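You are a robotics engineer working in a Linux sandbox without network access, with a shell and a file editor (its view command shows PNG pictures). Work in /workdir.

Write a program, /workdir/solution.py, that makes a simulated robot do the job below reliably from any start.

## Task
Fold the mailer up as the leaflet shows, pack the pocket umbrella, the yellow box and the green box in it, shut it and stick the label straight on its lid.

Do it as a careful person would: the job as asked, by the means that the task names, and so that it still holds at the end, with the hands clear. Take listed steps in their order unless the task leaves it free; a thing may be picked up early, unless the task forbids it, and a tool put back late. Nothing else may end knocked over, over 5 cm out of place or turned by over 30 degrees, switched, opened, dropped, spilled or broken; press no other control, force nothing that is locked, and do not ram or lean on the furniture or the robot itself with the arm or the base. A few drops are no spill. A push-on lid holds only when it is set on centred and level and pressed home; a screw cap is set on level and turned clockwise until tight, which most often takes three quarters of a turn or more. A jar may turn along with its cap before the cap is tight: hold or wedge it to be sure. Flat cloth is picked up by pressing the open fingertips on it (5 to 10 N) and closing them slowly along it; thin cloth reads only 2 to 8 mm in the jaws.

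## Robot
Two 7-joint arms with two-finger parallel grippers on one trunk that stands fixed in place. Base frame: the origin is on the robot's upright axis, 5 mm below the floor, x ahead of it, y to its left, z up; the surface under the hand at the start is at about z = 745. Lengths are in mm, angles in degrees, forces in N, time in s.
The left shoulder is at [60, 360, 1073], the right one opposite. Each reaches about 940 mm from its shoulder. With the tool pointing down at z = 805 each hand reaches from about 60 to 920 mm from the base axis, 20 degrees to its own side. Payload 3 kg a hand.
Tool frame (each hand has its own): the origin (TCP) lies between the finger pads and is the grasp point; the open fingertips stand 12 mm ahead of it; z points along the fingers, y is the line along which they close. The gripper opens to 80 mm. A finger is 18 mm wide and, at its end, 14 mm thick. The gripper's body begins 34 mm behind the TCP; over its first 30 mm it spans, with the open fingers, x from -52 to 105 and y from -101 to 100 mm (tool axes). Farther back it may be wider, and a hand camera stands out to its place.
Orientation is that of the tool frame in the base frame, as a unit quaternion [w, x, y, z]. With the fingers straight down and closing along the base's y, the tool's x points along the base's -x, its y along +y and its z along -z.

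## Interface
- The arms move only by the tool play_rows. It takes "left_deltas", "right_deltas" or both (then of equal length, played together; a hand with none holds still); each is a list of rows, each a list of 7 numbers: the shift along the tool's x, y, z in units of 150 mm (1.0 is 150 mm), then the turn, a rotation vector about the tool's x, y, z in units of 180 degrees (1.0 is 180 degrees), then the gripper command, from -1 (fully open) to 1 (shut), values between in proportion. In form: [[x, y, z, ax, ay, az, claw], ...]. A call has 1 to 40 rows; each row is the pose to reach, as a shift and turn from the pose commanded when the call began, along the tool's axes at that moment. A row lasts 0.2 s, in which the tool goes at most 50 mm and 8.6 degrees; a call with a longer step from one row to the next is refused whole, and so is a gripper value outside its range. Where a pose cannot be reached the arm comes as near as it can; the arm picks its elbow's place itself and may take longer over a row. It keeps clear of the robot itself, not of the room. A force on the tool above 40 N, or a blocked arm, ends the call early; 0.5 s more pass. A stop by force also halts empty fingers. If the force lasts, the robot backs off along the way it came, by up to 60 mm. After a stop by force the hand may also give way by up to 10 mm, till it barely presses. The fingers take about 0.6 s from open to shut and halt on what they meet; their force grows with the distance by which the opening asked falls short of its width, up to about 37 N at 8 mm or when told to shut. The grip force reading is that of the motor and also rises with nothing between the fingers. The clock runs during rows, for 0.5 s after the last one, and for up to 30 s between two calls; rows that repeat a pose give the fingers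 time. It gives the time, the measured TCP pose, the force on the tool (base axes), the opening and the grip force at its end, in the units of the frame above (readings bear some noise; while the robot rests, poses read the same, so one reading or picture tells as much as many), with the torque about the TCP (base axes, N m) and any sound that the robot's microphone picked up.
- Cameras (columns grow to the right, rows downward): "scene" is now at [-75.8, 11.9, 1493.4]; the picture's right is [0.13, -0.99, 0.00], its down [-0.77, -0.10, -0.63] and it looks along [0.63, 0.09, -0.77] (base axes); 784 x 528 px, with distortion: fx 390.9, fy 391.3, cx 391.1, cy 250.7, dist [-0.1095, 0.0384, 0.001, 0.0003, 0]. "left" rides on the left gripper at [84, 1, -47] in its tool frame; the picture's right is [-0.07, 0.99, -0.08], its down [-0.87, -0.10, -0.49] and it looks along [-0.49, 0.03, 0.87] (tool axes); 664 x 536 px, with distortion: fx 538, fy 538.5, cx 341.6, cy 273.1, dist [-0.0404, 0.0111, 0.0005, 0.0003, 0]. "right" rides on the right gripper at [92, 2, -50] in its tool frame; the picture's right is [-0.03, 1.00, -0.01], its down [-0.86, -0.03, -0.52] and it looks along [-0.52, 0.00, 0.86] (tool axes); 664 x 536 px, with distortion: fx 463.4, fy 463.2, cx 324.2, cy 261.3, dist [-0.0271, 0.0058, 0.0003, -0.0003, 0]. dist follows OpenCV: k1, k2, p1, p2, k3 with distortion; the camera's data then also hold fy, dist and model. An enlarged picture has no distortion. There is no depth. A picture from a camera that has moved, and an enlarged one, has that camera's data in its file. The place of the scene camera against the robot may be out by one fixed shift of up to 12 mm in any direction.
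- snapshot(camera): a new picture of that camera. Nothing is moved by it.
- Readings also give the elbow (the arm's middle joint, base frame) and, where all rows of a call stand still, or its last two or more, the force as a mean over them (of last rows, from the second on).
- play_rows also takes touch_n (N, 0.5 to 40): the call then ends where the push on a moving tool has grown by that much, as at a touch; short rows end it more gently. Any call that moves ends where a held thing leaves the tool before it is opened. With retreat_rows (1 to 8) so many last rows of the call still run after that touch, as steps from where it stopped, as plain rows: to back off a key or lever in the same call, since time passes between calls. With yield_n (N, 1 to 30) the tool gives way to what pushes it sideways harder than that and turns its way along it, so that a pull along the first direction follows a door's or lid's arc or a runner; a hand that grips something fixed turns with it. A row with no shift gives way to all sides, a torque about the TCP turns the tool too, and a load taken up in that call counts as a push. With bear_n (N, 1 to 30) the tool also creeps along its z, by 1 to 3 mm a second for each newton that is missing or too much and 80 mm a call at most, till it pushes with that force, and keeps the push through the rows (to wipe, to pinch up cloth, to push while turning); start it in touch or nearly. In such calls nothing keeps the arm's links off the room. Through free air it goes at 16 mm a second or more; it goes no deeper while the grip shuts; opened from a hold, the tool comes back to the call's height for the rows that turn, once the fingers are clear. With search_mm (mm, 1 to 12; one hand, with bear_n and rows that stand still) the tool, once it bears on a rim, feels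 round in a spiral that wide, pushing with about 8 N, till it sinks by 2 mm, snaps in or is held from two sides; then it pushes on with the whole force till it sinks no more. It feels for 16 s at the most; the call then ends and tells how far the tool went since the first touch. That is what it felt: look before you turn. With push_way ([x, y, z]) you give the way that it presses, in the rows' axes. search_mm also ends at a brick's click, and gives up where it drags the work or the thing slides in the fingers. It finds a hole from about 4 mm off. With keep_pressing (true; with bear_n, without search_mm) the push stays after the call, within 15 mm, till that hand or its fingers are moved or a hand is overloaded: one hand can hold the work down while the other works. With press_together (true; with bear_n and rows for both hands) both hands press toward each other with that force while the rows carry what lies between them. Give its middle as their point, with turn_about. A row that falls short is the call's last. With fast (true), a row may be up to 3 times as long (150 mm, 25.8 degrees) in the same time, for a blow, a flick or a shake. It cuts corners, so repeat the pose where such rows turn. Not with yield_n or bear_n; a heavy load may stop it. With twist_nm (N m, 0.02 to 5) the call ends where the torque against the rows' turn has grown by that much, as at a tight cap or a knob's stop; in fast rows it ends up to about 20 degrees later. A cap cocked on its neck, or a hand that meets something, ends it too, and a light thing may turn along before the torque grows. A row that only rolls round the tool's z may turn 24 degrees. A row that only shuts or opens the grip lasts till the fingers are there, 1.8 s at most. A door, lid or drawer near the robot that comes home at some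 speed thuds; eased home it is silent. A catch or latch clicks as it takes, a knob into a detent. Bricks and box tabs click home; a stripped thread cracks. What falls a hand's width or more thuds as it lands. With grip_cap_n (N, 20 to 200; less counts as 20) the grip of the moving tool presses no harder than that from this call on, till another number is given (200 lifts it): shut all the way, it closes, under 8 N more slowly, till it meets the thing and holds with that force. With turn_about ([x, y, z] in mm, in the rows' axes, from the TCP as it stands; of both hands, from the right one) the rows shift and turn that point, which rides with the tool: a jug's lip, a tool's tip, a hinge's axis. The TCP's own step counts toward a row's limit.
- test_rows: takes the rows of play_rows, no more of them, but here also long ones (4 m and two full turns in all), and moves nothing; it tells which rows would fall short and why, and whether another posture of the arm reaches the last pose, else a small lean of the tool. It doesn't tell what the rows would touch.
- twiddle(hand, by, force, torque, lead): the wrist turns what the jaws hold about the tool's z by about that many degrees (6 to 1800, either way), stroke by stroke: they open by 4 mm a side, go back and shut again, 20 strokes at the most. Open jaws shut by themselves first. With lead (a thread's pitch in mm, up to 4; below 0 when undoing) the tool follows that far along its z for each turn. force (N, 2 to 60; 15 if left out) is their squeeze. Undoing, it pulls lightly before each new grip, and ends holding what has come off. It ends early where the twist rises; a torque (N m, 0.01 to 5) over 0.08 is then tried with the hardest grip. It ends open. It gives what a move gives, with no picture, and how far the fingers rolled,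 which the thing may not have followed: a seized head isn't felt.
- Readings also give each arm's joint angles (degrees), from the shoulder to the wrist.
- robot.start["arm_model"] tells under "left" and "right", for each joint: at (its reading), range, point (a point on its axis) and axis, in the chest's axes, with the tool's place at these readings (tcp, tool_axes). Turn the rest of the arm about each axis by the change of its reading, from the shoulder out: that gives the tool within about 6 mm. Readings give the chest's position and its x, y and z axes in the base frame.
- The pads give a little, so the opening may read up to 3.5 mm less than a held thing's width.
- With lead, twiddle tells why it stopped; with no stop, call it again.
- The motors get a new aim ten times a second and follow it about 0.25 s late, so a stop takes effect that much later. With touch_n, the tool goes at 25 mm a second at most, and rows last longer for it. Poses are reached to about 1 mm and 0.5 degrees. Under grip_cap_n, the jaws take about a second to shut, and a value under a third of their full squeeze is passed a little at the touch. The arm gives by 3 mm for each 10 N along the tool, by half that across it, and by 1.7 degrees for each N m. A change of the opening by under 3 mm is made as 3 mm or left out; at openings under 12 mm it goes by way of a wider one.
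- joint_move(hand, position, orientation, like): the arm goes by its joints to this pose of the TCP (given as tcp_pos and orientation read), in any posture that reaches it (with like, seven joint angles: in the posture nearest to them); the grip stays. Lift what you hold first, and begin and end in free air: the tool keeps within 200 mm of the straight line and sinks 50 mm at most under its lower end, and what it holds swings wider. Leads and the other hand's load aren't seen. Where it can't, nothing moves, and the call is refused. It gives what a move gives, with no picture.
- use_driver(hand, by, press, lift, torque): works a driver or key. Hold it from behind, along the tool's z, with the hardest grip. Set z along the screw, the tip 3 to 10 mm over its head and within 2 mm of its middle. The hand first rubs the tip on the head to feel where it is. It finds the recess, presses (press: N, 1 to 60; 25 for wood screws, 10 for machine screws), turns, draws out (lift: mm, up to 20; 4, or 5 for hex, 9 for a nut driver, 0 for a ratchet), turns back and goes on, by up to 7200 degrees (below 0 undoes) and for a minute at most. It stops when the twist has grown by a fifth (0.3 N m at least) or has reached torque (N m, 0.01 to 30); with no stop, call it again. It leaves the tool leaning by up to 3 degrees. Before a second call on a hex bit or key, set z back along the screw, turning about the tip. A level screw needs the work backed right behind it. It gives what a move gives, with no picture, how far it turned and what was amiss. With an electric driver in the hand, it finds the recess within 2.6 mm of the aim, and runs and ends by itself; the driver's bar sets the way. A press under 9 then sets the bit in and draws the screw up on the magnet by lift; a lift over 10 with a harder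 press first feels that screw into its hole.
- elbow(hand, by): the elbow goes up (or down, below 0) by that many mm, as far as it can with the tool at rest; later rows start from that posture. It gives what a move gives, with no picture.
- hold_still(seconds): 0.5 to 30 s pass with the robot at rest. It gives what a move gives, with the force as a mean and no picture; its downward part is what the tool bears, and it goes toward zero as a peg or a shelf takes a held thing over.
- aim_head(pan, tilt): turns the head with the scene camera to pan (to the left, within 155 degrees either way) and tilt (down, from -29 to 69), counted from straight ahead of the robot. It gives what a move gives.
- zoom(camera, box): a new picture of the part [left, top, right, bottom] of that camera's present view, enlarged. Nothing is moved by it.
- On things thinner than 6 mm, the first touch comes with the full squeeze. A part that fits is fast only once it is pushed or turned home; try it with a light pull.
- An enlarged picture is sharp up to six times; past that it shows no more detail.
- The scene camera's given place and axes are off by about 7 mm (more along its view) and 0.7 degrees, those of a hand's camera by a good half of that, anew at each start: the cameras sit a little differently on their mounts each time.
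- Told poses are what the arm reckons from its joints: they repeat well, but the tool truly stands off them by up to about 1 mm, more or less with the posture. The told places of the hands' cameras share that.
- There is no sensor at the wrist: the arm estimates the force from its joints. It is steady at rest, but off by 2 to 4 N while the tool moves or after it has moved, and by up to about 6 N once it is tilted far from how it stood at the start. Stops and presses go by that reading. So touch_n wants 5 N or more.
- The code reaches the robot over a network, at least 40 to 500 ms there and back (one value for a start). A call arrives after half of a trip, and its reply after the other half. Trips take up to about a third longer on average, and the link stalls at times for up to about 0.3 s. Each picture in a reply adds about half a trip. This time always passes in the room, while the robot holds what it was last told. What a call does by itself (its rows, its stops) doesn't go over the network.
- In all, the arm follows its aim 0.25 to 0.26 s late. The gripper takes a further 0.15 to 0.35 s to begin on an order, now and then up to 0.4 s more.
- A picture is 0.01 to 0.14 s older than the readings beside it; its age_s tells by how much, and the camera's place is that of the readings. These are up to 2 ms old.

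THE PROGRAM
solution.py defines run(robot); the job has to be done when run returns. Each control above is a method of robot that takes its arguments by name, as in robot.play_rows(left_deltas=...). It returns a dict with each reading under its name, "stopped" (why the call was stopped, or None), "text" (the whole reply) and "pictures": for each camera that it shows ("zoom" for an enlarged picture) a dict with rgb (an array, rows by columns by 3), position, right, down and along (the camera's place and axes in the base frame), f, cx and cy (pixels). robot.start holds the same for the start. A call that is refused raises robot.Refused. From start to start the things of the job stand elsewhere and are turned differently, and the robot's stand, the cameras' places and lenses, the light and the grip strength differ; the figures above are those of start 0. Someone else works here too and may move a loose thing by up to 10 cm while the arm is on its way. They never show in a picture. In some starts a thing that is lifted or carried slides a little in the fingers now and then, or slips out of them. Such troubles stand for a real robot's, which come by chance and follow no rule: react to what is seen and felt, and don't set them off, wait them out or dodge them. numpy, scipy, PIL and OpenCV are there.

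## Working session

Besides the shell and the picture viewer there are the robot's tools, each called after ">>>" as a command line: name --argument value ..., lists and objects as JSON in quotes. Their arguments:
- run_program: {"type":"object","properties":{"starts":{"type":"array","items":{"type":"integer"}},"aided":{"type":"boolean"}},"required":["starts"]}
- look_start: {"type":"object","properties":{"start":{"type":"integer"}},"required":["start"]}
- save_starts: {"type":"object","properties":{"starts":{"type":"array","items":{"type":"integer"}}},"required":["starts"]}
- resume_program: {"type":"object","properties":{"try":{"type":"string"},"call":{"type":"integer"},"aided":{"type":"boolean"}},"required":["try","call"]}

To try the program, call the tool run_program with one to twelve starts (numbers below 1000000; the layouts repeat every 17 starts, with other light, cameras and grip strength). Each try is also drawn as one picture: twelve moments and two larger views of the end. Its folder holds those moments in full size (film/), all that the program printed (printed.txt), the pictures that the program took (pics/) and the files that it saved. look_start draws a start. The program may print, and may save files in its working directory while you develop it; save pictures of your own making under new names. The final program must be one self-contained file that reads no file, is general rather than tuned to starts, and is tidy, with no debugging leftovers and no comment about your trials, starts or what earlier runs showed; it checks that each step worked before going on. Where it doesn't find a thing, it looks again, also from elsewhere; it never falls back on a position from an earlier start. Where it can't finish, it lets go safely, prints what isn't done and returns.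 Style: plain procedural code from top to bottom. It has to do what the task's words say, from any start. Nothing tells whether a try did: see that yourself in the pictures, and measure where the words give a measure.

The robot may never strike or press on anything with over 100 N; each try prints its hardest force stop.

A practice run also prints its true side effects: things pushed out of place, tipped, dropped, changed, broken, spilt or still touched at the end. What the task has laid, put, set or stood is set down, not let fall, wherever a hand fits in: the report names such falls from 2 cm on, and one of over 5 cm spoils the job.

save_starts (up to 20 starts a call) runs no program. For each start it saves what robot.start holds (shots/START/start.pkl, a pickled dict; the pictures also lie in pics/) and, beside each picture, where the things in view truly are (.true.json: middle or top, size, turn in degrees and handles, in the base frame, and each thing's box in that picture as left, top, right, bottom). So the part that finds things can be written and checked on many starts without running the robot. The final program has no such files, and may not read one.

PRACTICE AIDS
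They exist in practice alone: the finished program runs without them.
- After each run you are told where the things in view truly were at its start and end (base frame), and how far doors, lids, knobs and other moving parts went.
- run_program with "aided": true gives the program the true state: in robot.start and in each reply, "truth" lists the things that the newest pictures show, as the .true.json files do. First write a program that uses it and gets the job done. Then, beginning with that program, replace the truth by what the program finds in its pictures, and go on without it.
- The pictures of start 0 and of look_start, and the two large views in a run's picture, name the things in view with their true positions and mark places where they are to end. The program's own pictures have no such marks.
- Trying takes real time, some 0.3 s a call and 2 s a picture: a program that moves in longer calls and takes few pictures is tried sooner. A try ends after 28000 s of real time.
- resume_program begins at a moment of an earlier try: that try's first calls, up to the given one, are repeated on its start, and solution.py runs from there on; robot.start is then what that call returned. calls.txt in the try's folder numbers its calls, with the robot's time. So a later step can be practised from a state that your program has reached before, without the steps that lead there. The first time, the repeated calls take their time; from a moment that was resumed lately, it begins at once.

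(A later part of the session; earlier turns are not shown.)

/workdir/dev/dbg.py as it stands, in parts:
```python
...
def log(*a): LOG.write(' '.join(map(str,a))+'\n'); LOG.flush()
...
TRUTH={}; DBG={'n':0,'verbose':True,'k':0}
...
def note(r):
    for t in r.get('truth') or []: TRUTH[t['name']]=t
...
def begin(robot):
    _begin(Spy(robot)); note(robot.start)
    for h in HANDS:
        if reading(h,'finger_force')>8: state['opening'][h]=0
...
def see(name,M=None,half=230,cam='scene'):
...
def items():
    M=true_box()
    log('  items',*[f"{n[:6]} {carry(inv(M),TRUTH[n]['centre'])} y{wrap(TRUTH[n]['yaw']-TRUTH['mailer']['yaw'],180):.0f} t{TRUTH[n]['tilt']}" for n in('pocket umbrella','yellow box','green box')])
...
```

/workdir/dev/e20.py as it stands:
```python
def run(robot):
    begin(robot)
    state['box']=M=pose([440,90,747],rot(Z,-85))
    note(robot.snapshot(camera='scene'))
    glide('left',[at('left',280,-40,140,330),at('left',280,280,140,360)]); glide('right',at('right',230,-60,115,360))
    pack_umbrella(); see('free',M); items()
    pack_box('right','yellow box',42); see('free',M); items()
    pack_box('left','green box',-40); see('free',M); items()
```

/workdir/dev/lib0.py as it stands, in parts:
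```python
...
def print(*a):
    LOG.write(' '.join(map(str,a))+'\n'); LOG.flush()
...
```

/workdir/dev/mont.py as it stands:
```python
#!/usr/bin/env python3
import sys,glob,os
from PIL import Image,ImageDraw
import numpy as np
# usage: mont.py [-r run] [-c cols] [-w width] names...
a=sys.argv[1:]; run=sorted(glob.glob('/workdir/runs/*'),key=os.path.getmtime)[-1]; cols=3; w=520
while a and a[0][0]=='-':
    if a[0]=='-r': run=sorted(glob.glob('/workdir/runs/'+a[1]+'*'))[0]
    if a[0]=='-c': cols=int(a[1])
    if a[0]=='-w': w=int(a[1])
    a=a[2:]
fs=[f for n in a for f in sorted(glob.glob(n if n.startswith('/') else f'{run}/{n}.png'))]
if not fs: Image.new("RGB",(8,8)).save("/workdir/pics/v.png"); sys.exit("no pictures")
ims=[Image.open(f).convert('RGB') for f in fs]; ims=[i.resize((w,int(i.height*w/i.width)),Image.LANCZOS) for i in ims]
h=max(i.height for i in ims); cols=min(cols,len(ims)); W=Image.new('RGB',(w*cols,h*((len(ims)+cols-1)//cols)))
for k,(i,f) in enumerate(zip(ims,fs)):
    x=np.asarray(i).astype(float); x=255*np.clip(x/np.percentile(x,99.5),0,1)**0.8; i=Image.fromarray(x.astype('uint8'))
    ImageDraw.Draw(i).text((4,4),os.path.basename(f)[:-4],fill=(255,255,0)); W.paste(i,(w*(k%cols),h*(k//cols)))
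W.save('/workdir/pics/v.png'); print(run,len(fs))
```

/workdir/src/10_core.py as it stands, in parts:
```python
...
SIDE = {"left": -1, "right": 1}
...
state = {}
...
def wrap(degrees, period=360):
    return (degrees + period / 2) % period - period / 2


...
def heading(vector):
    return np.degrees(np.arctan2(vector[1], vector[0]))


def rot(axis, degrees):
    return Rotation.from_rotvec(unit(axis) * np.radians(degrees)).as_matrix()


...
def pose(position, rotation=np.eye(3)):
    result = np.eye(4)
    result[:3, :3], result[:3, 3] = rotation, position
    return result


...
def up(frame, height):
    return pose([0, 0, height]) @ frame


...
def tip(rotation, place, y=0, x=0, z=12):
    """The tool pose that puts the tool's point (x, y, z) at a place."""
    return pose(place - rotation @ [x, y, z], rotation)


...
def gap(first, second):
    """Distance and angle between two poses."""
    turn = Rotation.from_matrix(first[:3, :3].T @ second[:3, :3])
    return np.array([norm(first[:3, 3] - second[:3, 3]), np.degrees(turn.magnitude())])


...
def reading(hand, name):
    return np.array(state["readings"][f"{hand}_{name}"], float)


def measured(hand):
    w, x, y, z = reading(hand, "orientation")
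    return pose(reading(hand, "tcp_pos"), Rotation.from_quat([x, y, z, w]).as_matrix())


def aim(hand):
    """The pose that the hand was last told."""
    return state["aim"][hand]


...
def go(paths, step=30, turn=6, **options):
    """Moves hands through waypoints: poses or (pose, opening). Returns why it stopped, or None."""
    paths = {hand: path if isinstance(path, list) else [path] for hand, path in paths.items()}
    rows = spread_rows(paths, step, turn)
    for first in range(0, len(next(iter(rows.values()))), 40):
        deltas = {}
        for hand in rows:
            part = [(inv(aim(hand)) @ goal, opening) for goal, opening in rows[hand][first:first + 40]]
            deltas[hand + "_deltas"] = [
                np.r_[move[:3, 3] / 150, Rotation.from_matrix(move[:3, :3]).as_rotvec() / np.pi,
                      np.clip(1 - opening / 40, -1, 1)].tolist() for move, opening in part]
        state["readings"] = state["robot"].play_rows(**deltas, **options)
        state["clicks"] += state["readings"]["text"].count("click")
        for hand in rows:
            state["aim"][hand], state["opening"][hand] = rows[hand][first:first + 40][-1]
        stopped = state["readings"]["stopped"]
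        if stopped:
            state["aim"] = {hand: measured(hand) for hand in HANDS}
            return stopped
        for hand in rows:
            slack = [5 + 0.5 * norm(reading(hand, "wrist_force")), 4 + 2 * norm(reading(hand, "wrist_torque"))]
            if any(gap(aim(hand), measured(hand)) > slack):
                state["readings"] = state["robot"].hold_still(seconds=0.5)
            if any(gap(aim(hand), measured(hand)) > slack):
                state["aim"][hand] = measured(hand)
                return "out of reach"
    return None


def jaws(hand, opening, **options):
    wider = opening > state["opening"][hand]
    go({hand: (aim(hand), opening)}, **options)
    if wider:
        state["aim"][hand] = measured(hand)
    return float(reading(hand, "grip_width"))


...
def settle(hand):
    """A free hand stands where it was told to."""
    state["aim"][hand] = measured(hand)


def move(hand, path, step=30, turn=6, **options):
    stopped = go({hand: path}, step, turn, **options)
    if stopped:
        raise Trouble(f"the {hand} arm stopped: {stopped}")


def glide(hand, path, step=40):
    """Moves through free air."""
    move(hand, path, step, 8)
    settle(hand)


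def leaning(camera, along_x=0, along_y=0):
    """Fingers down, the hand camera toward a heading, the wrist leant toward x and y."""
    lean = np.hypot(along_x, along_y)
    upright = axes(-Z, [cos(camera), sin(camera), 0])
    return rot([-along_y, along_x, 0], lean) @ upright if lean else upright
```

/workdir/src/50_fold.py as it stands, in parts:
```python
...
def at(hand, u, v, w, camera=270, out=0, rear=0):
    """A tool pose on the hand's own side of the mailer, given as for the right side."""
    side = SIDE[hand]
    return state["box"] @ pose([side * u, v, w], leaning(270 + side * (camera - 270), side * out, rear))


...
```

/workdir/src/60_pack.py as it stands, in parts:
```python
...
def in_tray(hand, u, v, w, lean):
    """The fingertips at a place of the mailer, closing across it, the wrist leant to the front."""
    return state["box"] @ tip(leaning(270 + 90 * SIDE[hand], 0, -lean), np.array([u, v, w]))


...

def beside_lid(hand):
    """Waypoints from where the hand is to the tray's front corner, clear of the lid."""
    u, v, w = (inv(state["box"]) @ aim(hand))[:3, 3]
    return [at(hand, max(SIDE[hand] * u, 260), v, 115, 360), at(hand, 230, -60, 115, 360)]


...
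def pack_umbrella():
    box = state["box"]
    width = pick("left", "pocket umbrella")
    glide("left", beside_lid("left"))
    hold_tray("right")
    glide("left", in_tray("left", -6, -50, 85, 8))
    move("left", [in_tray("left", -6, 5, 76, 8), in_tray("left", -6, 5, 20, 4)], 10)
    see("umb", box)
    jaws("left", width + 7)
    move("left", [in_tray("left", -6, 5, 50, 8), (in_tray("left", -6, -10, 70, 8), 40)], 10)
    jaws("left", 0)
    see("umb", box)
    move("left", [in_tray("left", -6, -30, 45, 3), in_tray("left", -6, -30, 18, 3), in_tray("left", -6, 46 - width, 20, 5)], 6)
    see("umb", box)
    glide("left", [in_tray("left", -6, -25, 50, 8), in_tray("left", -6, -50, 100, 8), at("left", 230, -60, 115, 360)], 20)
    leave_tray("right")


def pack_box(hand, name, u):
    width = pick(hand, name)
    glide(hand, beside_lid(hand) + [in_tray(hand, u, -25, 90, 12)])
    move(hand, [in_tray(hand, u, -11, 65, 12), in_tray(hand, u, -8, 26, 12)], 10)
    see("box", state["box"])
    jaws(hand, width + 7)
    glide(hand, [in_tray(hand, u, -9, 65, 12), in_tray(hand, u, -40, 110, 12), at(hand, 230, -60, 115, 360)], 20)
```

View /workdir/pics/v.png

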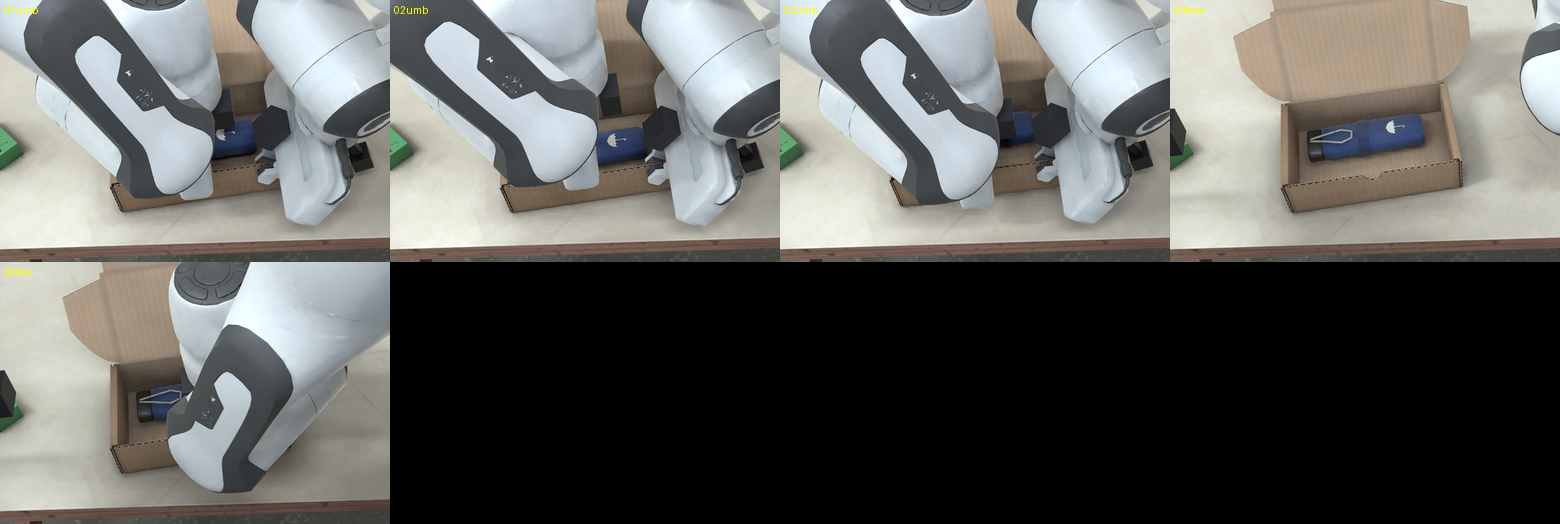

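```bash
cd /workdir; python3 - <<'E'
s=open('src/10_core.py').read()
a=s.index("        for hand in rows:\n            slack"); b=s.index("    return None\n\n\ndef jaws")
s=s[:a]+'''        if "out of reach" in state["readings"]["text"]:
            short = [hand for hand in rows if any(gap(aim(hand), measured(hand)) > [6, 4])]
            state["aim"].update({hand: measured(hand) for hand in short})
            if short:
                return "out of reach"
'''+s[b:]
a=s.index("    wider = opening"); b=s.index("    return float(reading(hand, \"grip_width\"))")
s=s[:a]+"    go({hand: (aim(hand), opening)}, **options)\n"+s[b:]
s=s.replace('''    move(hand, path, step, 8)
    settle(hand)
''','''    move(hand, path, step, 8)
    goal = aim(hand)
    if any(gap(goal, measured(hand)) > [2, 1]):
        state["readings"] = state["robot"].hold_still(seconds=0.5)
        settle(hand)
        move(hand, goal)
''')
open('src/10_core.py','w').write(s)
s=open('src/60_pack.py').read()
a=s.index("def pack_box")
s=s[:a]+'''def pick_lengthwise(hand, name):
    """One finger first slides the box a little, so that the other is sure to pass its far end."""
    place, size = locate(name)
    easy = 180 + 45 * SIDE[hand]
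    upright = leaning(easy + wrap(heading(place[:3, 1]) - easy, 180))
    tilted = upright @ rot(X, 17)
    along = upright[:, 1]
    end = place[:3, 3] + along * size[0] / 2 + (size[2] - 15) * Z
    glide(hand, [(tip(tilted, end + 8 * along + 100 * Z, 40), 80), tip(tilted, end + 8 * along + 30 * Z, 40)])
    move(hand, [tip(tilted, end + 8 * along, 40), tip(tilted, end - 3 * along, 40), tip(upright, end - 3 * along, 40),
                tip(upright, end - (3 + size[0] / 2) * along)], 6, 3)
    width = jaws(hand, 0, grip_cap_n=20)
    move(hand, up(aim(hand), 90))
    return width


def pack_box(hand, name, side):
    length = pick_lengthwise(hand, name)
    slant = leaning(270, -15 * side)
    over = [state["box"] @ tip(slant, np.array([side * u, -28, w]), -side * length / 2) for u, w in
            ((68 - length, 85), (76 - length, 40), (78 - length, 13))]
    glide(hand, beside_lid(hand, 300) + over[:1])
    move(hand, over[1:], 10)
    see("box", state["box"])
    jaws(hand, length + 6)
    glide(hand, over[1::-1] + [at(hand, 230, -60, 115, 300)], 20)
'''
s=s.replace("def beside_lid(hand):","def beside_lid(hand, camera):").replace("v, 115, 360), at(hand, 230, -60, 115, 360)]","v, 115, camera), at(hand, 230, -60, 115, camera)]").replace('beside_lid("left")','beside_lid("left", 360)').replace("46 - width, 20, 5","50 - width, 20, 5")
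open('src/60_pack.py','w').write(s)
E
python3 -c "
import sys; sys.path.insert(0,'dev')
from geo import *
print(leaning(270), (leaning(270)@rot(X,17))@[0,40,12])"; dev/mk e20
```

```text
[[-0. -1.  0.]
 [-1.  0.  0.]
 [ 0.  0. -1.]] [-35.   0. -23.]
```

```bash
cd /workdir; sed -i "s/'yellow box',42/'yellow box',-1/; s/'green box',-40/'green box',1/" dev/e20.py; dev/mk e20
```

```text
(no output)
```

>>> resume_program --try "052_start14" --call 147 --aided true

```text
start 14: the program ran to its end; ended at 325 s after 21 calls; force stops 1, the hardest at 57 N; side effects: um box front is still touched; picture: runs/060_start14/film.png
truly, at the start (base frame, mm): mailer middle [429.0, -67.0, 748.0], turned -90.0 degrees; pocket umbrella middle [711.0, 260.0, 760.0], turned 83.0 degrees; mailer inside top [433.0, -67.0, 750.0], turned -90.0 degrees; yellow box middle [376.0, -401.0, 758.0], turned 104.0 degrees; green box middle [483.0, 343.0, 759.0], turned 50.0 degrees; label middle [503.0, -400.0, 822.0], turned -118.0 degrees; mailer right back ear middle [519.0, -194.0, 748.0], turned to 0.0 degrees (shut 90.0, open 0.0); label feeder middle [537.0, -418.0, 784.0], turned -118.0 degrees; mailer right inner wall middle [430.0, -264.0, 748.0], turned to 0.0 degrees (shut 90.0, open 0.0); mailer right wall top middle [430.0, -232.0, 748.0], turned to 0.0 degrees (shut 90.0, open 0.0); mailer right lid wing middle [610.0, -180.0, 748.0], turned to 0.0 degrees (shut 90.0, open 0.0); mailer right outer wall middle [430.0, -200.0, 748.0], turned to 0.0 degrees (shut 90.0, open 0.0); mailer back wall middle [520.0, -67.0, 748.0], turned to -0.0 degrees (shut 90.0, open 0.0); mailer right front ear middle [340.0, -195.0, 748.0], turned to -0.0 degrees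 (shut 90.0, open 0.0); mailer lid middle [609.0, -66.0, 748.0], turned to -0.0 degrees (shut 90.0, open 0.0); mailer left back ear middle [518.0, 60.0, 748.0], turned to 0.0 degrees (shut 90.0, open 0.0)
truly, at the end (base frame, mm): mailer middle [441.0, 89.0, 748.0], turned -85.0 degrees; pocket umbrella middle [455.0, 97.0, 763.0], turned 96.0 degrees; mailer inside top [445.0, 90.0, 750.0], turned -85.0 degrees; yellow box middle [376.0, -401.0, 758.0], turned 104.0 degrees; green box middle [484.0, 358.0, 759.0], turned 43.0 degrees; label middle [504.0, -401.0, 822.0], turned -118.0 degrees; mailer front wall middle [380.0, 84.0, 777.0], turned to 89.7 degrees (shut 90.0, open 0.0); mailer right wall top middle [449.0, -11.0, 806.0], turned to 89.4 degrees (shut 90.0, open 0.0); mailer right inner wall middle [449.0, -7.0, 778.0], turned to 89.9 degrees (shut 90.0, open 0.0); mailer right outer wall middle [450.0, -14.0, 777.0], turned to 89.5 degrees (shut 90.0, open 0.0); mailer back wall middle [503.0, 94.0, 777.0], turned to 89.0 degrees (shut 90.0, open 0.0); mailer left front ear middle [398.0, 186.0, 776.0], turned to 89.5 degrees (shut 90.0, open 0.0); mailer left wall top middle [433.0, 189.0, 806.0], turned to 90.0 degrees (shut 90.0, open 0.0); mailer left outer wall middle [432.0, 192.0, 777.0], turned to 89.5 degrees (shut 90.0, open 0.0); mailer right back ear middle [484.0, -8.0, 776.0], turned to 89.5 degrees (shut 90.0, open 0.0); mailer lid middle [530.0, 97.0, 860.0], turned to -26.0 degrees (shut 90.0, open 0.0)
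truly, parts that move: mailer right back ear turns from 90 (shut) to 0 (open) degrees: 0 at the start, 0 to 89.5 on the way, 89.5 at the end; mailer right inner wall turns from 90 (shut) to 0 (open) degrees: 0 at the start, 0 to 89.9 on the way, 89.9 at the end; mailer right wall top turns from 90 (shut) to 0 (open) degrees: 0 at the start, 0 to 89.4 on the way, 89.4 at the end; mailer right lid wing turns from 90 (shut) to 0 (open) degrees: 0 at the start, 0 to 0.2 on the way, 0.2 at the end; mailer right outer wall turns from 90 (shut) to 0 (open) degrees: 0 at the start, 0 to 89.5 on the way, 89.5 at the end; mailer back wall turns from 90 (shut) to 0 (open) degrees: -0 at the start, -0 to 89.4 on the way, 89 at the end; mailer right front ear turns from 90 (shut) to 0 (open) degrees: -0 at the start, -0 to 89.5 on the way, 89.5 at the end; mailer lid turns from 90 (shut) to 0 (open) degrees: -0 at the start, -26 to -0 on the way, -26 at the end
```

```bash
cd /workdir; dev/lg | tail -n +12 | cut -c1-170; dev/mont.py -c 4 -w 390 '0[5-8]*'
```

```text
 #12 pack_umbrella l e[0.9 0.3] F[ 0  0 -3] g49.0  
 #13 pack_umbrella l e[2.8 1.6] F[0 1 6] g49.0  
#15 pic 01umb b=85.1 f=89.2 beL=89.5 H3L=89.3 H1L=89.5 H2L=90.0 feR=89.5 H3R=89.9 H1R=89.5 H2R=89.4 [([441.0, 89.0, 749.0], -85.0, 0)]
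 #16 pack_umbrella l e[3.3 2.9] F[-2  0  1] g55.9  
 #17 pack_umbrella l e[1.4 0.5] F[ 2  0 -2] g40.9  
 #18 pack_umbrella l e[1.4 0.5] F[ 2  0 -2] g0.0  
#19 pic 02umb b=89.1 f=89.9 H3L=89.3 H2L=90.0 lid=-25.9 beR=89.5 feR=89.5 H3R=89.9 H1R=89.5 H2R=89.4 [([440.0, 90.0, 748.0], -85.0, 0)]
 #20 pack_umbrella l e[22.9  1.2] F[ 0  1 -1] g0.0[ 37  20  -2 147 -12  10 -36] stopped in row 14 (left hand): the force on the tool passed its limit at 57 N (t 
EXC Trouble('the left arm stopped: stopped in row 14 (left hand): the force on the tool passed its limit at 57 N (the readings are from after the stop); the commanded posno pictures
```

View /workdir/pics/v.png

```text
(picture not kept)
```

```bash
cd /workdir; cat > dev/e21.py <<'E'
def run(robot):
    begin(robot)
    state['box']=M=pose([440,90,747],rot(Z,-85)); state['opening']['left']=0
    go({'left':[in_tray("left", -6, -30, 45, 3),in_tray("left", -6, -30, 18, 3)]},6)
    for v in(-25,-20,-15,-10,-5,0):
        s=go({'left':in_tray("left", -6, v, 18+(v+30)/15, 3+(v+30)/15)},3); r=robot.snapshot(camera='left'); note(r); note(robot.snapshot(camera='scene'))
        log(reading('left','wrist_torque'),reading('right','wrist_force'),TRUTH['mailer']['centre'],TRUTH['pocket umbrella']['centre'],TRUTH['pocket umbrella']['tilt'])
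        if v in(-25,-15,-5): see('x',cam='left')
        if s: break
E
dev/mk e21
```

```text
(no output)
```

>>> resume_program --try "060_start14" --call 166 --aided true

```text
start 14: the program ran to its end; ended at 340 s after 23 calls; force stops 0; side effects: um box front is still touched; um umbrella is still touched; um box lid is still touched; picture: runs/061_start14/film.png
truly, at the start (base frame, mm): mailer middle [429.0, -67.0, 748.0], turned -90.0 degrees; pocket umbrella middle [711.0, 260.0, 760.0], turned 83.0 degrees; mailer inside top [433.0, -67.0, 750.0], turned -90.0 degrees; yellow box middle [376.0, -401.0, 758.0], turned 104.0 degrees; green box middle [483.0, 343.0, 759.0], turned 50.0 degrees; label middle [503.0, -400.0, 822.0], turned -118.0 degrees; mailer right back ear middle [519.0, -194.0, 748.0], turned to 0.0 degrees (shut 90.0, open 0.0); label feeder middle [537.0, -418.0, 784.0], turned -118.0 degrees; mailer right inner wall middle [430.0, -264.0, 748.0], turned to 0.0 degrees (shut 90.0, open 0.0); mailer right wall top middle [430.0, -232.0, 748.0], turned to 0.0 degrees (shut 90.0, open 0.0); mailer right lid wing middle [610.0, -180.0, 748.0], turned to 0.0 degrees (shut 90.0, open 0.0); mailer right outer wall middle [430.0, -200.0, 748.0], turned to 0.0 degrees (shut 90.0, open 0.0); mailer back wall middle [520.0, -67.0, 748.0], turned to -0.0 degrees (shut 90.0, open 0.0); mailer right front ear middle [340.0, -195.0, 748.0], turned to -0.0 degrees (shut 90.0, open 0.0); mailer lid middle [609.0, -66.0, 748.0], turned to -0.0 degrees (shut 90.0, open 0.0); mailer left back ear middle [518.0, 60.0, 748.0], turned to 0.0 degrees (shut 90.0, open 0.0)
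truly, at the end (base frame, mm): mailer middle [443.0, 89.0, 749.0], turned -86.0 degrees; pocket umbrella middle [475.0, 99.0, 763.0], turned 94.0 degrees; mailer inside top [447.0, 89.0, 750.0], turned -86.0 degrees; yellow box middle [376.0, -401.0, 758.0], turned 104.0 degrees; green box middle [484.0, 358.0, 759.0], turned 43.0 degrees; label middle [504.0, -401.0, 822.0], turned -118.0 degrees; mailer right front ear middle [416.0, -14.0, 777.0], turned to 89.5 degrees (shut 90.0, open 0.0); mailer front wall middle [382.0, 84.0, 778.0], turned to 88.8 degrees (shut 90.0, open 0.0); mailer back wall middle [508.0, 94.0, 777.0], turned to 84.6 degrees (shut 90.0, open 0.0); mailer right outer wall middle [451.0, -14.0, 778.0], turned to 89.5 degrees (shut 90.0, open 0.0); mailer left inner wall middle [436.0, 185.0, 778.0], turned to 89.3 degrees (shut 90.0, open 0.0); mailer left outer wall middle [436.0, 192.0, 778.0], turned to 89.5 degrees (shut 90.0, open 0.0); mailer left wall top middle [436.0, 189.0, 807.0], turned to 90.0 degrees (shut 90.0, open 0.0); mailer left front ear middle [401.0, 186.0, 777.0], turned to 89.5 degrees (shut 90.0, open 0.0); mailer left back ear middle [473.0, 191.0, 779.0], turned to 89.5 degrees (shut 90.0, open 0.0); mailer lid middle [553.0, 97.0, 848.0], turned to -39.1 degrees (shut 90.0, open 0.0)
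truly, parts that move: mailer right back ear turns from 90 (shut) to 0 (open) degrees: 0 at the start, 0 to 89.5 on the way, 89.5 at the end; mailer right inner wall turns from 90 (shut) to 0 (open) degrees: 0 at the start, 0 to 89.9 on the way, 89.9 at the end; mailer right wall top turns from 90 (shut) to 0 (open) degrees: 0 at the start, 0 to 89.4 on the way, 89.4 at the end; mailer right lid wing turns from 90 (shut) to 0 (open) degrees: 0 at the start, 0 to 0.2 on the way, 0.2 at the end; mailer right outer wall turns from 90 (shut) to 0 (open) degrees: 0 at the start, 0 to 89.5 on the way, 89.5 at the end; mailer back wall turns from 90 (shut) to 0 (open) degrees: -0 at the start, -0 to 89.4 on the way, 84.6 at the end; mailer right front ear turns from 90 (shut) to 0 (open) degrees: -0 at the start, -0 to 89.5 on the way, 89.5 at the end; mailer lid turns from 90 (shut) to 0 (open) degrees: -0 at the start, -39.1 to -0 on the way, -39.1 at the end
```

```bash
cd /workdir; dev/lg | cut -c1-150; dev/mont.py -c 4 -w 450 '0*'
```

```text
/workdir/runs/061_start14
 #2 run l e[5.2 0.4] F[-4  3 13] g0.0  
 #3 run l e[0.4 0.3] F[0 0 0] g0.0  
[-0.1 -0.2  0. ] [-0.3 -1.6 -1. ] [440.0, 90.0, 748.0] [454.0, 98.0, 763.0] 0
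#4 pic 01x b=89.1 f=89.6 beL=89.5 feL=89.5 H3L=89.3 H1L=89.5 H2L=90.0 feR=89.5 H1R=89.5 H2R=89.4 [([440.0, 90.0, 748.0], -85.0, 0)]
 #5 run l e[0.2 0.6] F[-2  0  0] g0.0  
[-0.1 -0.2  0. ] [ 1.7 -0.1 -0.8] [441.0, 89.0, 748.0] [457.0, 98.0, 763.0] 0
 #6 run l e[0.5 0.5] F[-4  1  0] g0.0  
[-0.2 -0.3  0. ] [ 2.6 -0.4 -0.6] [442.0, 89.0, 748.0] [462.0, 98.0, 763.0] 0
#7 pic 02x b=86.8 f=89.3 beL=89.5 feL=89.5 H3L=89.3 H1L=89.5 H2L=90.0 feR=89.5 H1R=89.5 H2R=89.4 [([442.0, 89.0, 748.0], -86.0, 0)]
 #8 run l e[0.9 0.6] F[-6  1  0] g0.0  
[-0.2 -0.5  0. ] [3.4 0.1 0.3] [443.0, 89.0, 749.0] [467.0, 98.0, 763.0] 0
 #9 run l e[1.1 0.6] F[-4  0  0] g0.0  
[-0.3 -0.3 -0.1] [3.3 0.3 0.9] [443.0, 89.0, 749.0] [471.0, 99.0, 763.0] 0
#10 pic 03x b=84.8 f=88.8 beL=89.5 feL=89.5 H3L=89.3 H1L=89.5 H2L=90.0 feR=89.5 H1R=89.5 H2R=89.4 [([443.0, 89.0, 749.0], -86.0, 0)]
 #11 run l e[2.  0.8] F[-6  0  2] g0.0  
[-0.2 -0.4 -0.1] [3.8 0.4 0. ] [443.0, 89.0, 749.0] [475.0, 99.0, 763.0] 0
/workdir/runs/061_start14 3
```

View /workdir/pics/v.png

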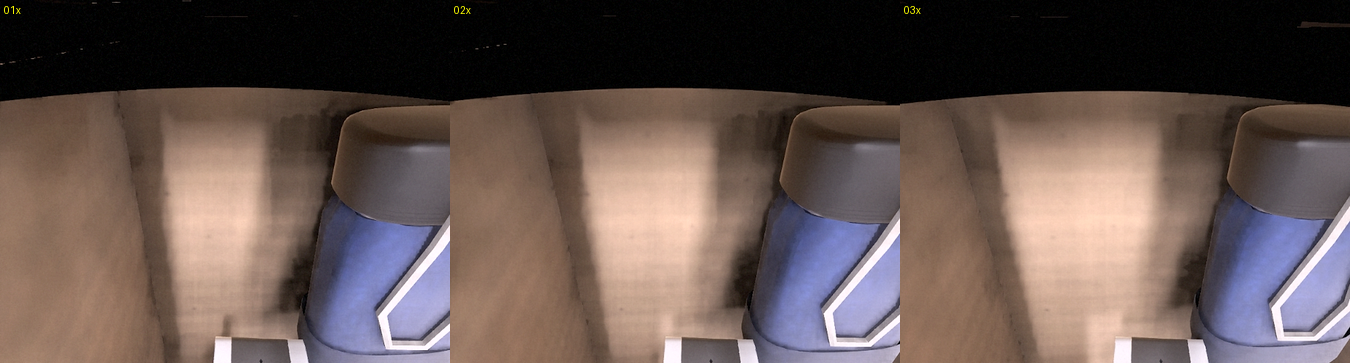

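```bash
cd /workdir; python3 - <<'E'
s=open('src/60_pack.py').read()
s=s.replace('-6, 5, 76, 8), in_tray("left", -6, 5, 20, 4)','-6, 10, 76, 8), in_tray("left", -6, 10, 22, 5)').replace('-6, 5, 50, 8','-6, 10, 50, 8')
s=s.replace('''[in_tray("left", -6, -30, 45, 3), in_tray("left", -6, -30, 18, 3), in_tray("left", -6, 50 - width, 20, 5)], 6)''','''[in_tray("left", -6, -27, 45, 2), in_tray("left", -6, -27, 20, 2), in_tray("left", -6, 44 - width, 20, 5)], 4)''')
open('src/60_pack.py','w').write(s)
E
dev/mk e20
```

```text
(no output)
```

>>> resume_program --try "052_start14" --call 147 --aided true

```text
start 14: the program ran to its end; ended at 325 s after 21 calls; force stops 1, the hardest at 40 N; side effects: um box front is still touched; picture: runs/062_start14/film.png
truly, at the start (base frame, mm): mailer middle [429.0, -67.0, 748.0], turned -90.0 degrees; pocket umbrella middle [711.0, 260.0, 760.0], turned 83.0 degrees; mailer inside top [433.0, -67.0, 750.0], turned -90.0 degrees; yellow box middle [376.0, -401.0, 758.0], turned 104.0 degrees; green box middle [483.0, 343.0, 759.0], turned 50.0 degrees; label middle [503.0, -400.0, 822.0], turned -118.0 degrees; mailer right back ear middle [519.0, -194.0, 748.0], turned to 0.0 degrees (shut 90.0, open 0.0); label feeder middle [537.0, -418.0, 784.0], turned -118.0 degrees; mailer right inner wall middle [430.0, -264.0, 748.0], turned to 0.0 degrees (shut 90.0, open 0.0); mailer right wall top middle [430.0, -232.0, 748.0], turned to 0.0 degrees (shut 90.0, open 0.0); mailer right lid wing middle [610.0, -180.0, 748.0], turned to 0.0 degrees (shut 90.0, open 0.0); mailer right outer wall middle [430.0, -200.0, 748.0], turned to 0.0 degrees (shut 90.0, open 0.0); mailer back wall middle [520.0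, -67.0, 748.0], turned to -0.0 degrees (shut 90.0, open 0.0); mailer right front ear middle [340.0, -195.0, 748.0], turned to -0.0 degrees (shut 90.0, open 0.0); mailer lid middle [609.0, -66.0, 748.0], turned to -0.0 degrees (shut 90.0, open 0.0); mailer left back ear middle [518.0, 60.0, 748.0], turned to 0.0 degrees (shut 90.0, open 0.0)
truly, at the end (base frame, mm): mailer middle [440.0, 90.0, 748.0], turned -85.0 degrees; pocket umbrella middle [451.0, 97.0, 763.0], turned 95.0 degrees; mailer inside top [444.0, 90.0, 750.0], turned -85.0 degrees; yellow box middle [376.0, -401.0, 758.0], turned 104.0 degrees; green box middle [484.0, 358.0, 759.0], turned 43.0 degrees; label middle [504.0, -401.0, 822.0], turned -118.0 degrees; mailer front wall middle [379.0, 84.0, 777.0], turned to 89.8 degrees (shut 90.0, open 0.0); mailer right wall top middle [449.0, -10.0, 806.0], turned to 89.4 degrees (shut 90.0, open 0.0); mailer right inner wall middle [448.0, -6.0, 778.0], turned to 89.9 degrees (shut 90.0, open 0.0); mailer right outer wall middle [449.0, -13.0, 777.0], turned to 89.5 degrees (shut 90.0, open 0.0); mailer back wall middle [502.0, 95.0, 777.0], turned to 89.2 degrees (shut 90.0, open 0.0); mailer left front ear middle [397.0, 186.0, 776.0], turned to 89.5 degrees (shut 90.0, open 0.0); mailer left wall top middle [431.0, 190.0, 806.0], turned to 90.0 degrees (shut 90.0, open 0.0); mailer left outer wall middle [431.0, 193.0, 777.0], turned to 89.5 degrees (shut 90.0, open 0.0); mailer right back ear middle [483.0, -7.0, 776.0], turned to 89.5 degrees (shut 90.0, open 0.0); mailer lid middle [529.0, 98.0, 859.0], turned to -26.5 degrees (shut 90.0, open 0.0)
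truly, parts that move: mailer right back ear turns from 90 (shut) to 0 (open) degrees: 0 at the start, 0 to 89.5 on the way, 89.5 at the end; mailer right inner wall turns from 90 (shut) to 0 (open) degrees: 0 at the start, 0 to 89.9 on the way, 89.9 at the end; mailer right wall top turns from 90 (shut) to 0 (open) degrees: 0 at the start, 0 to 89.4 on the way, 89.4 at the end; mailer right lid wing turns from 90 (shut) to 0 (open) degrees: 0 at the start, 0 to 0.2 on the way, 0.2 at the end; mailer right outer wall turns from 90 (shut) to 0 (open) degrees: 0 at the start, 0 to 89.5 on the way, 89.5 at the end; mailer back wall turns from 90 (shut) to 0 (open) degrees: -0 at the start, -0 to 89.4 on the way, 89.2 at the end; mailer right front ear turns from 90 (shut) to 0 (open) degrees: -0 at the start, -0 to 89.5 on the way, 89.5 at the end; mailer lid turns from 90 (shut) to 0 (open) degrees: -0 at the start, -26.6 to -0 on the way, -26.5 at the end
```

```bash
cd /workdir; dev/lg | tail -n +12 | cut -c1-170; dev/mont.py -c 4 -w 390 '0[5-8]*'
```

```text
 #12 pack_umbrella l e[1.1 0.4] F[ 0  0 -3] g48.8  
 #13 pack_umbrella l e[2.5 1.3] F[-1  0  4] g48.8  
#15 pic 01umb b=85.3 f=89.2 beL=89.5 H3L=89.3 H1L=89.5 H2L=90.0 feR=89.5 H3R=89.9 H1R=89.5 H2R=89.4 [([441.0, 89.0, 748.0], -85.0, 0)]
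 #16 pack_umbrella l e[2.6 1.9] F[-4  0  1] g55.8  
 #17 pack_umbrella l e[1.2 0.4] F[ 1  1 -2] g40.8  
 #18 pack_umbrella l e[1.2 0.4] F[ 1  2 -2] g0.0  
#19 pic 02umb b=89.1 f=89.8 H3L=89.3 H2L=90.0 lid=-26.6 beR=89.5 feR=89.5 H3R=89.9 H1R=89.5 H2R=89.4 [([440.0, 90.0, 748.0], -85.0, 0)]
 #20 pack_umbrella l e[21.   2.9] F[-1  1 -1] g0.0[ 35  19   0 147 -10  11 -39] stopped in row 16 (left hand): the force on the tool passed its limit at 40 N (t 
EXC Trouble('the left arm stopped: stopped in row 16 (left hand): the force on the tool passed its limit at 40 N (the readings are from after the stop); the commanded posno pictures
```

View /workdir/pics/v.png

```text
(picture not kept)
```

```bash
cd /workdir; python3 - <<'E'
s=open('src/60_pack.py').read()
s=s.replace('''[in_tray("left", -6, -27, 45, 2), in_tray("left", -6, -27, 20, 2), in_tray("left", -6, 44 - width, 20, 5)], 4)''','''[in_tray("left", -6, *key) for key in ((-29, 45, 0), (-29, 25, 0), (-23, 21, 0), (44 - width, 21, 4))], 4)''')
open('src/60_pack.py','w').write(s)
E
dev/mk e20
```

```text
(no output)
```

>>> resume_program --try "052_start14" --call 147 --aided true

```text
start 14: the program ran to its end; ended at 355 s after 33 calls; force stops 1, the hardest at 40 N; side effects: um tips is still touched; um box right roll is still touched; picture: runs/063_start14/film.png
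truly, at the start (base frame, mm): mailer middle [429.0, -67.0, 748.0], turned -90.0 degrees; pocket umbrella middle [711.0, 260.0, 760.0], turned 83.0 degrees; mailer inside top [433.0, -67.0, 750.0], turned -90.0 degrees; yellow box middle [376.0, -401.0, 758.0], turned 104.0 degrees; green box middle [483.0, 343.0, 759.0], turned 50.0 degrees; label middle [503.0, -400.0, 822.0], turned -118.0 degrees; mailer right back ear middle [519.0, -194.0, 748.0], turned to 0.0 degrees (shut 90.0, open 0.0); label feeder middle [537.0, -418.0, 784.0], turned -118.0 degrees; mailer right inner wall middle [430.0, -264.0, 748.0], turned to 0.0 degrees (shut 90.0, open 0.0); mailer right wall top middle [430.0, -232.0, 748.0], turned to 0.0 degrees (shut 90.0, open 0.0); mailer right lid wing middle [610.0, -180.0, 748.0], turned to 0.0 degrees (shut 90.0, open 0.0); mailer right outer wall middle [430.0, -200.0, 748.0], turned to 0.0 degrees (shut 90.0, open 0.0); mailer back wall middle [520.0, -67.0, 748.0], turned to -0.0 degrees (shut 90.0, open 0.0); mailer right front ear middle [340.0, -195.0, 748.0], turned to -0.0 degrees (shut 90.0, open 0.0); mailer lid middle [609.0, -66.0, 748.0], turned to -0.0 degrees (shut 90.0, open 0.0); mailer left back ear middle [518.0, 60.0, 748.0], turned to 0.0 degrees (shut 90.0, open 0.0)
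truly, at the end (base frame, mm): mailer middle [440.0, 90.0, 748.0], turned -85.0 degrees; pocket umbrella middle [466.0, 100.0, 763.0], turned 98.0 degrees; mailer inside top [444.0, 90.0, 750.0], turned -85.0 degrees; yellow box middle [414.0, 77.0, 789.0], turned 95.0 degrees; green box middle [484.0, 358.0, 759.0], turned 43.0 degrees; label middle [504.0, -401.0, 822.0], turned -118.0 degrees; mailer front wall middle [378.0, 84.0, 777.0], turned to 89.8 degrees (shut 90.0, open 0.0); mailer right inner wall middle [449.0, -6.0, 778.0], turned to 89.9 degrees (shut 90.0, open 0.0); mailer right front ear middle [415.0, -13.0, 776.0], turned to 89.5 degrees (shut 90.0, open 0.0); mailer back wall middle [501.0, 96.0, 777.0], turned to 89.2 degrees (shut 90.0, open 0.0); mailer right wall top middle [449.0, -10.0, 806.0], turned to 89.4 degrees (shut 90.0, open 0.0); mailer right outer wall middle [449.0, -13.0, 777.0], turned to 89.5 degrees (shut 90.0, open 0.0); mailer right back ear middle [483.0, -7.0, 776.0], turned to 89.5 degrees (shut 90.0, open 0.0); mailer left inner wall middle [431.0, 186.0, 778.0], turned to 89.3 degrees (shut 90.0, open 0.0); mailer left front ear middle [397.0, 187.0, 776.0], turned to 89.5 degrees (shut 90.0, open 0.0); mailer left wall top middle [431.0, 190.0, 806.0], turned to 90.0 degrees (shut 90.0, open 0.0)
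truly, parts that move: mailer right back ear turns from 90 (shut) to 0 (open) degrees: 0 at the start, 0 to 89.5 on the way, 89.5 at the end; mailer right inner wall turns from 90 (shut) to 0 (open) degrees: 0 at the start, 0 to 89.9 on the way, 89.9 at the end; mailer right wall top turns from 90 (shut) to 0 (open) degrees: 0 at the start, 0 to 89.4 on the way, 89.4 at the end; mailer right lid wing turns from 90 (shut) to 0 (open) degrees: 0 at the start, 0 to 0.2 on the way, 0.2 at the end; mailer right outer wall turns from 90 (shut) to 0 (open) degrees: 0 at the start, 0 to 89.5 on the way, 89.5 at the end; mailer back wall turns from 90 (shut) to 0 (open) degrees: -0 at the start, -0 to 89.4 on the way, 89.2 at the end; mailer right front ear turns from 90 (shut) to 0 (open) degrees: -0 at the start, -0 to 89.5 on the way, 89.5 at the end; mailer lid turns from 90 (shut) to 0 (open) degrees: -0 at the start, -27.1 to -0 on the way, -26.7 at the end
```

```bash
cd /workdir; dev/lg | tail -n +19 | cut -c1-170; dev/mont.py -c 4 -w 390 '0[5-8]*'
```

```text
 #20 pack_umbrella l e[1.  0.8] F[-6 -1  2] g0.0  
#21 pic 03umb b=85.0 f=88.8 feL=89.5 H3L=89.3 H1L=89.5 H2L=90.0 feR=89.5 H3R=89.9 H1R=89.5 H2R=89.4 [([444.0, 89.0, 749.0], -86.0, 0)]
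 #22 pack_umbrella l e[0.8 0.3] F[ 0  0 -1] g0.0  
 #23 leave_tray r e[0.1 0. ] F[-2 -1  0] g2.9  
 #24 leave_tray r e[0.1 0. ] F[-1 -1  0] g23.9  
 #25 leave_tray r e[0.4 0.3] F[ 0  0 -2] g23.9  
#26 pic 04free beL=89.5 feL=89.5 H3L=89.3 H1L=89.5 H2L=90.0 beR=89.5 feR=89.5 H3R=89.9 H1R=89.5 H2R=89.4 [([440.0, 90.0, 748.0], -85.0, 0)]
  items pocket [-7.7 26.8 16. ] y3 t0 yellow [ 483.6 -106.5   11. ] y9 t0 green  [-263.1   67.2   12. ] y-52 t0
 #27 pick_lengthwise r e[0.5 0.2] F[ 1  0 -2] g79.9  
 #28 pick_lengthwise r e[1.1 0.2] F[ 1 -2 -2] g79.9  
 #29 pick_lengthwise r e[1.  0.2] F[ 1  0 -2] g57.5  
 #30 pick_lengthwise r e[0.8 0.3] F[ 0 -1 -2] g57.5  
 #31 pack_box r e[0.9 0.1] F[ 0 -1 -1] g57.5  
 #32 pack_box r e[32.3  0.2] F[ 0 -2 -1] g57.5[ 15  33  29 130 -19  11  53] stopped in row 6 (right hand): the force on the tool passed its limit at 40 N (t 
EXC Trouble('the right arm stopped: stopped in row 6 (right hand): the force on the tool passed its limit at 40 N (the readings are from after the stop); the commanded pono pictures
```

```bash
cd /workdir; sed -i 's|-28, w\]), -side \* length / 2)|-28, w]), side * length / 2)|' src/60_pack.py; cat > dev/e20.py <<'E'
def run(robot):
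    begin(robot)
    state['box']=M=pose([440,90,747],rot(Z,-85))
    note(robot.snapshot(camera='scene'))
    pack_box('right','yellow box',-1); see('free',M); items()
    pack_box('left','green box',1); see('free',M); items()
E
dev/mk e20
```

```text
(no output)
```

>>> resume_program --try "063_start14" --call 173 --aided true

```text
start 14: the program ran to its end; ended at 389 s after 23 calls; force stops 0; side effects: none; picture: runs/064_start14/film.png
truly, at the start (base frame, mm): mailer middle [429.0, -67.0, 748.0], turned -90.0 degrees; pocket umbrella middle [711.0, 260.0, 760.0], turned 83.0 degrees; mailer inside top [433.0, -67.0, 750.0], turned -90.0 degrees; yellow box middle [376.0, -401.0, 758.0], turned 104.0 degrees; green box middle [483.0, 343.0, 759.0], turned 50.0 degrees; label middle [503.0, -400.0, 822.0], turned -118.0 degrees; mailer right back ear middle [519.0, -194.0, 748.0], turned to 0.0 degrees (shut 90.0, open 0.0); label feeder middle [537.0, -418.0, 784.0], turned -118.0 degrees; mailer right inner wall middle [430.0, -264.0, 748.0], turned to 0.0 degrees (shut 90.0, open 0.0); mailer right wall top middle [430.0, -232.0, 748.0], turned to 0.0 degrees (shut 90.0, open 0.0); mailer right lid wing middle [610.0, -180.0, 748.0], turned to 0.0 degrees (shut 90.0, open 0.0); mailer right outer wall middle [430.0, -200.0, 748.0], turned to 0.0 degrees (shut 90.0, open 0.0); mailer back wall middle [520.0, -67.0, 748.0], turned to -0.0 degrees (shut 90.0, open 0.0); mailer right front ear middle [340.0, -195.0, 748.0], turned to -0.0 degrees (shut 90.0, open 0.0); mailer lid middle [609.0, -66.0, 748.0], turned to -0.0 degrees (shut 90.0, open 0.0); mailer left back ear middle [518.0, 60.0, 748.0], turned to 0.0 degrees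 (shut 90.0, open 0.0)
truly, at the end (base frame, mm): mailer middle [440.0, 90.0, 748.0], turned -85.0 degrees; pocket umbrella middle [466.0, 100.0, 763.0], turned 98.0 degrees; mailer inside top [444.0, 90.0, 750.0], turned -85.0 degrees; yellow box middle [407.0, 137.0, 761.0], turned 95.0 degrees; green box middle [417.0, 44.0, 762.0], turned 95.0 degrees; label middle [504.0, -401.0, 822.0], turned -118.0 degrees; mailer left wall top middle [431.0, 190.0, 806.0], turned to 90.0 degrees (shut 90.0, open 0.0); mailer right wall top middle [449.0, -10.0, 806.0], turned to 89.4 degrees (shut 90.0, open 0.0); mailer left front ear middle [397.0, 187.0, 776.0], turned to 89.5 degrees (shut 90.0, open 0.0); mailer right front ear middle [415.0, -13.0, 776.0], turned to 89.5 degrees (shut 90.0, open 0.0); mailer left outer wall middle [430.0, 193.0, 777.0], turned to 89.5 degrees (shut 90.0, open 0.0); mailer right outer wall middle [449.0, -13.0, 777.0], turned to 89.5 degrees (shut 90.0, open 0.0); mailer left inner wall middle [431.0, 186.0, 778.0], turned to 89.3 degrees (shut 90.0, open 0.0); mailer right inner wall middle [449.0, -6.0, 778.0], turned to 89.9 degrees (shut 90.0, open 0.0); mailer right back ear middle [483.0, -7.0, 776.0], turned to 89.5 degrees (shut 90.0, open 0.0); mailer left lid wing middle [520.0, 211.0, 861.0], turned to 0.2 degrees (shut 90.0, open 0.0)
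truly, parts that move: mailer right back ear turns from 90 (shut) to 0 (open) degrees: 0 at the start, 0 to 89.5 on the way, 89.5 at the end; mailer right inner wall turns from 90 (shut) to 0 (open) degrees: 0 at the start, 0 to 89.9 on the way, 89.9 at the end; mailer right wall top turns from 90 (shut) to 0 (open) degrees: 0 at the start, 0 to 89.4 on the way, 89.4 at the end; mailer right lid wing turns from 90 (shut) to 0 (open) degrees: 0 at the start, 0 to 0.2 on the way, 0.2 at the end; mailer right outer wall turns from 90 (shut) to 0 (open) degrees: 0 at the start, 0 to 89.5 on the way, 89.5 at the end; mailer back wall turns from 90 (shut) to 0 (open) degrees: -0 at the start, -0 to 89.4 on the way, 89.2 at the end; mailer right front ear turns from 90 (shut) to 0 (open) degrees: -0 at the start, -0 to 89.5 on the way, 89.5 at the end; mailer lid turns from 90 (shut) to 0 (open) degrees: -0 at the start, -27.1 to -0 on the way, -26.7 at the end
```

```bash
cd /workdir; dev/lg | tail -n +6 | cut -c1-170; dev/mont.py -c 4 -w 390 '0*'
```

```text
 #6 pack_box r e[1.1 0.3] F[ 0 -1 -2] g57.5  
 #7 pack_box r e[0.6 0.3] F[ 0 -2 -1] g57.5  
#9 pic 01box b=89.2 f=89.8 beL=89.5 feL=89.5 H3L=89.3 H1L=89.5 H2L=90.0 lid=-26.7 feR=89.5 H3R=89.9 [([440.0, 90.0, 748.0], -85.0, 0)]
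 #10 pack_box r e[0.7 0.3] F[-1 -2 -1] g63.5  
 #11 pack_box r e[0.8 0.4] F[ 0  0 -3] g63.5  
#12 pic 02free beL=89.5 feL=89.5 H3L=89.3 H1L=89.5 H2L=90.0 beR=89.5 feR=89.5 H3R=89.9 H1R=89.5 H2R=89.4 [([440.0, 90.0, 748.0], -85.0, 0)]
  items pocket [-7.7 26.8 16. ] y3 t0 yellow [-49.7 -28.8  14. ] y0 t0 green  [-263.1   67.2   12. ] y-52 t0
 #13 pick_lengthwise l e[1.  0.1] F[ 1  1 -1] g79.4  
 #14 pick_lengthwise l e[0.7 0.3] F[ 0  0 -2] g79.4  
 #15 pick_lengthwise l e[1.  0.3] F[ 0  0 -1] g68.8  
 #16 pick_lengthwise l e[0.5 0.4] F[ 1  0 -2] g68.8  
 #17 pack_box l e[1.4 0.3] F[ 0  0 -1] g68.8  
 #18 pack_box l e[1.9 0.5] F[0 0 8] g68.8  
#19 pic 03box b=89.2 f=89.8 feL=89.5 H3L=89.3 H2L=90.0 beR=89.5 feR=89.5 H3R=89.9 H1R=89.5 H2R=89.4 [([440.0, 90.0, 748.0], -85.0, 0)]
 #20 pack_box l e[2.  0.7] F[1 0 0] g74.8  
 #21 pack_box l e[0.6 0.3] F[ 2 -1 -1] g74.8  
#22 pic 04free beL=89.5 feL=89.5 H3L=89.3 H1L=89.5 H2L=90.0 beR=89.5 feR=89.5 H3R=89.9 H1R=89.5 H2R=89.4 [([440.0, 90.0, 748.0], -85.0, 0)]
  items pocket [-7.7 26.8 16. ] y3 t0 yellow [-49.7 -28.8  14. ] y0 t0 green  [ 43.8 -26.9  15. ] y0 t0
/workdir/runs/064_start14 4
```

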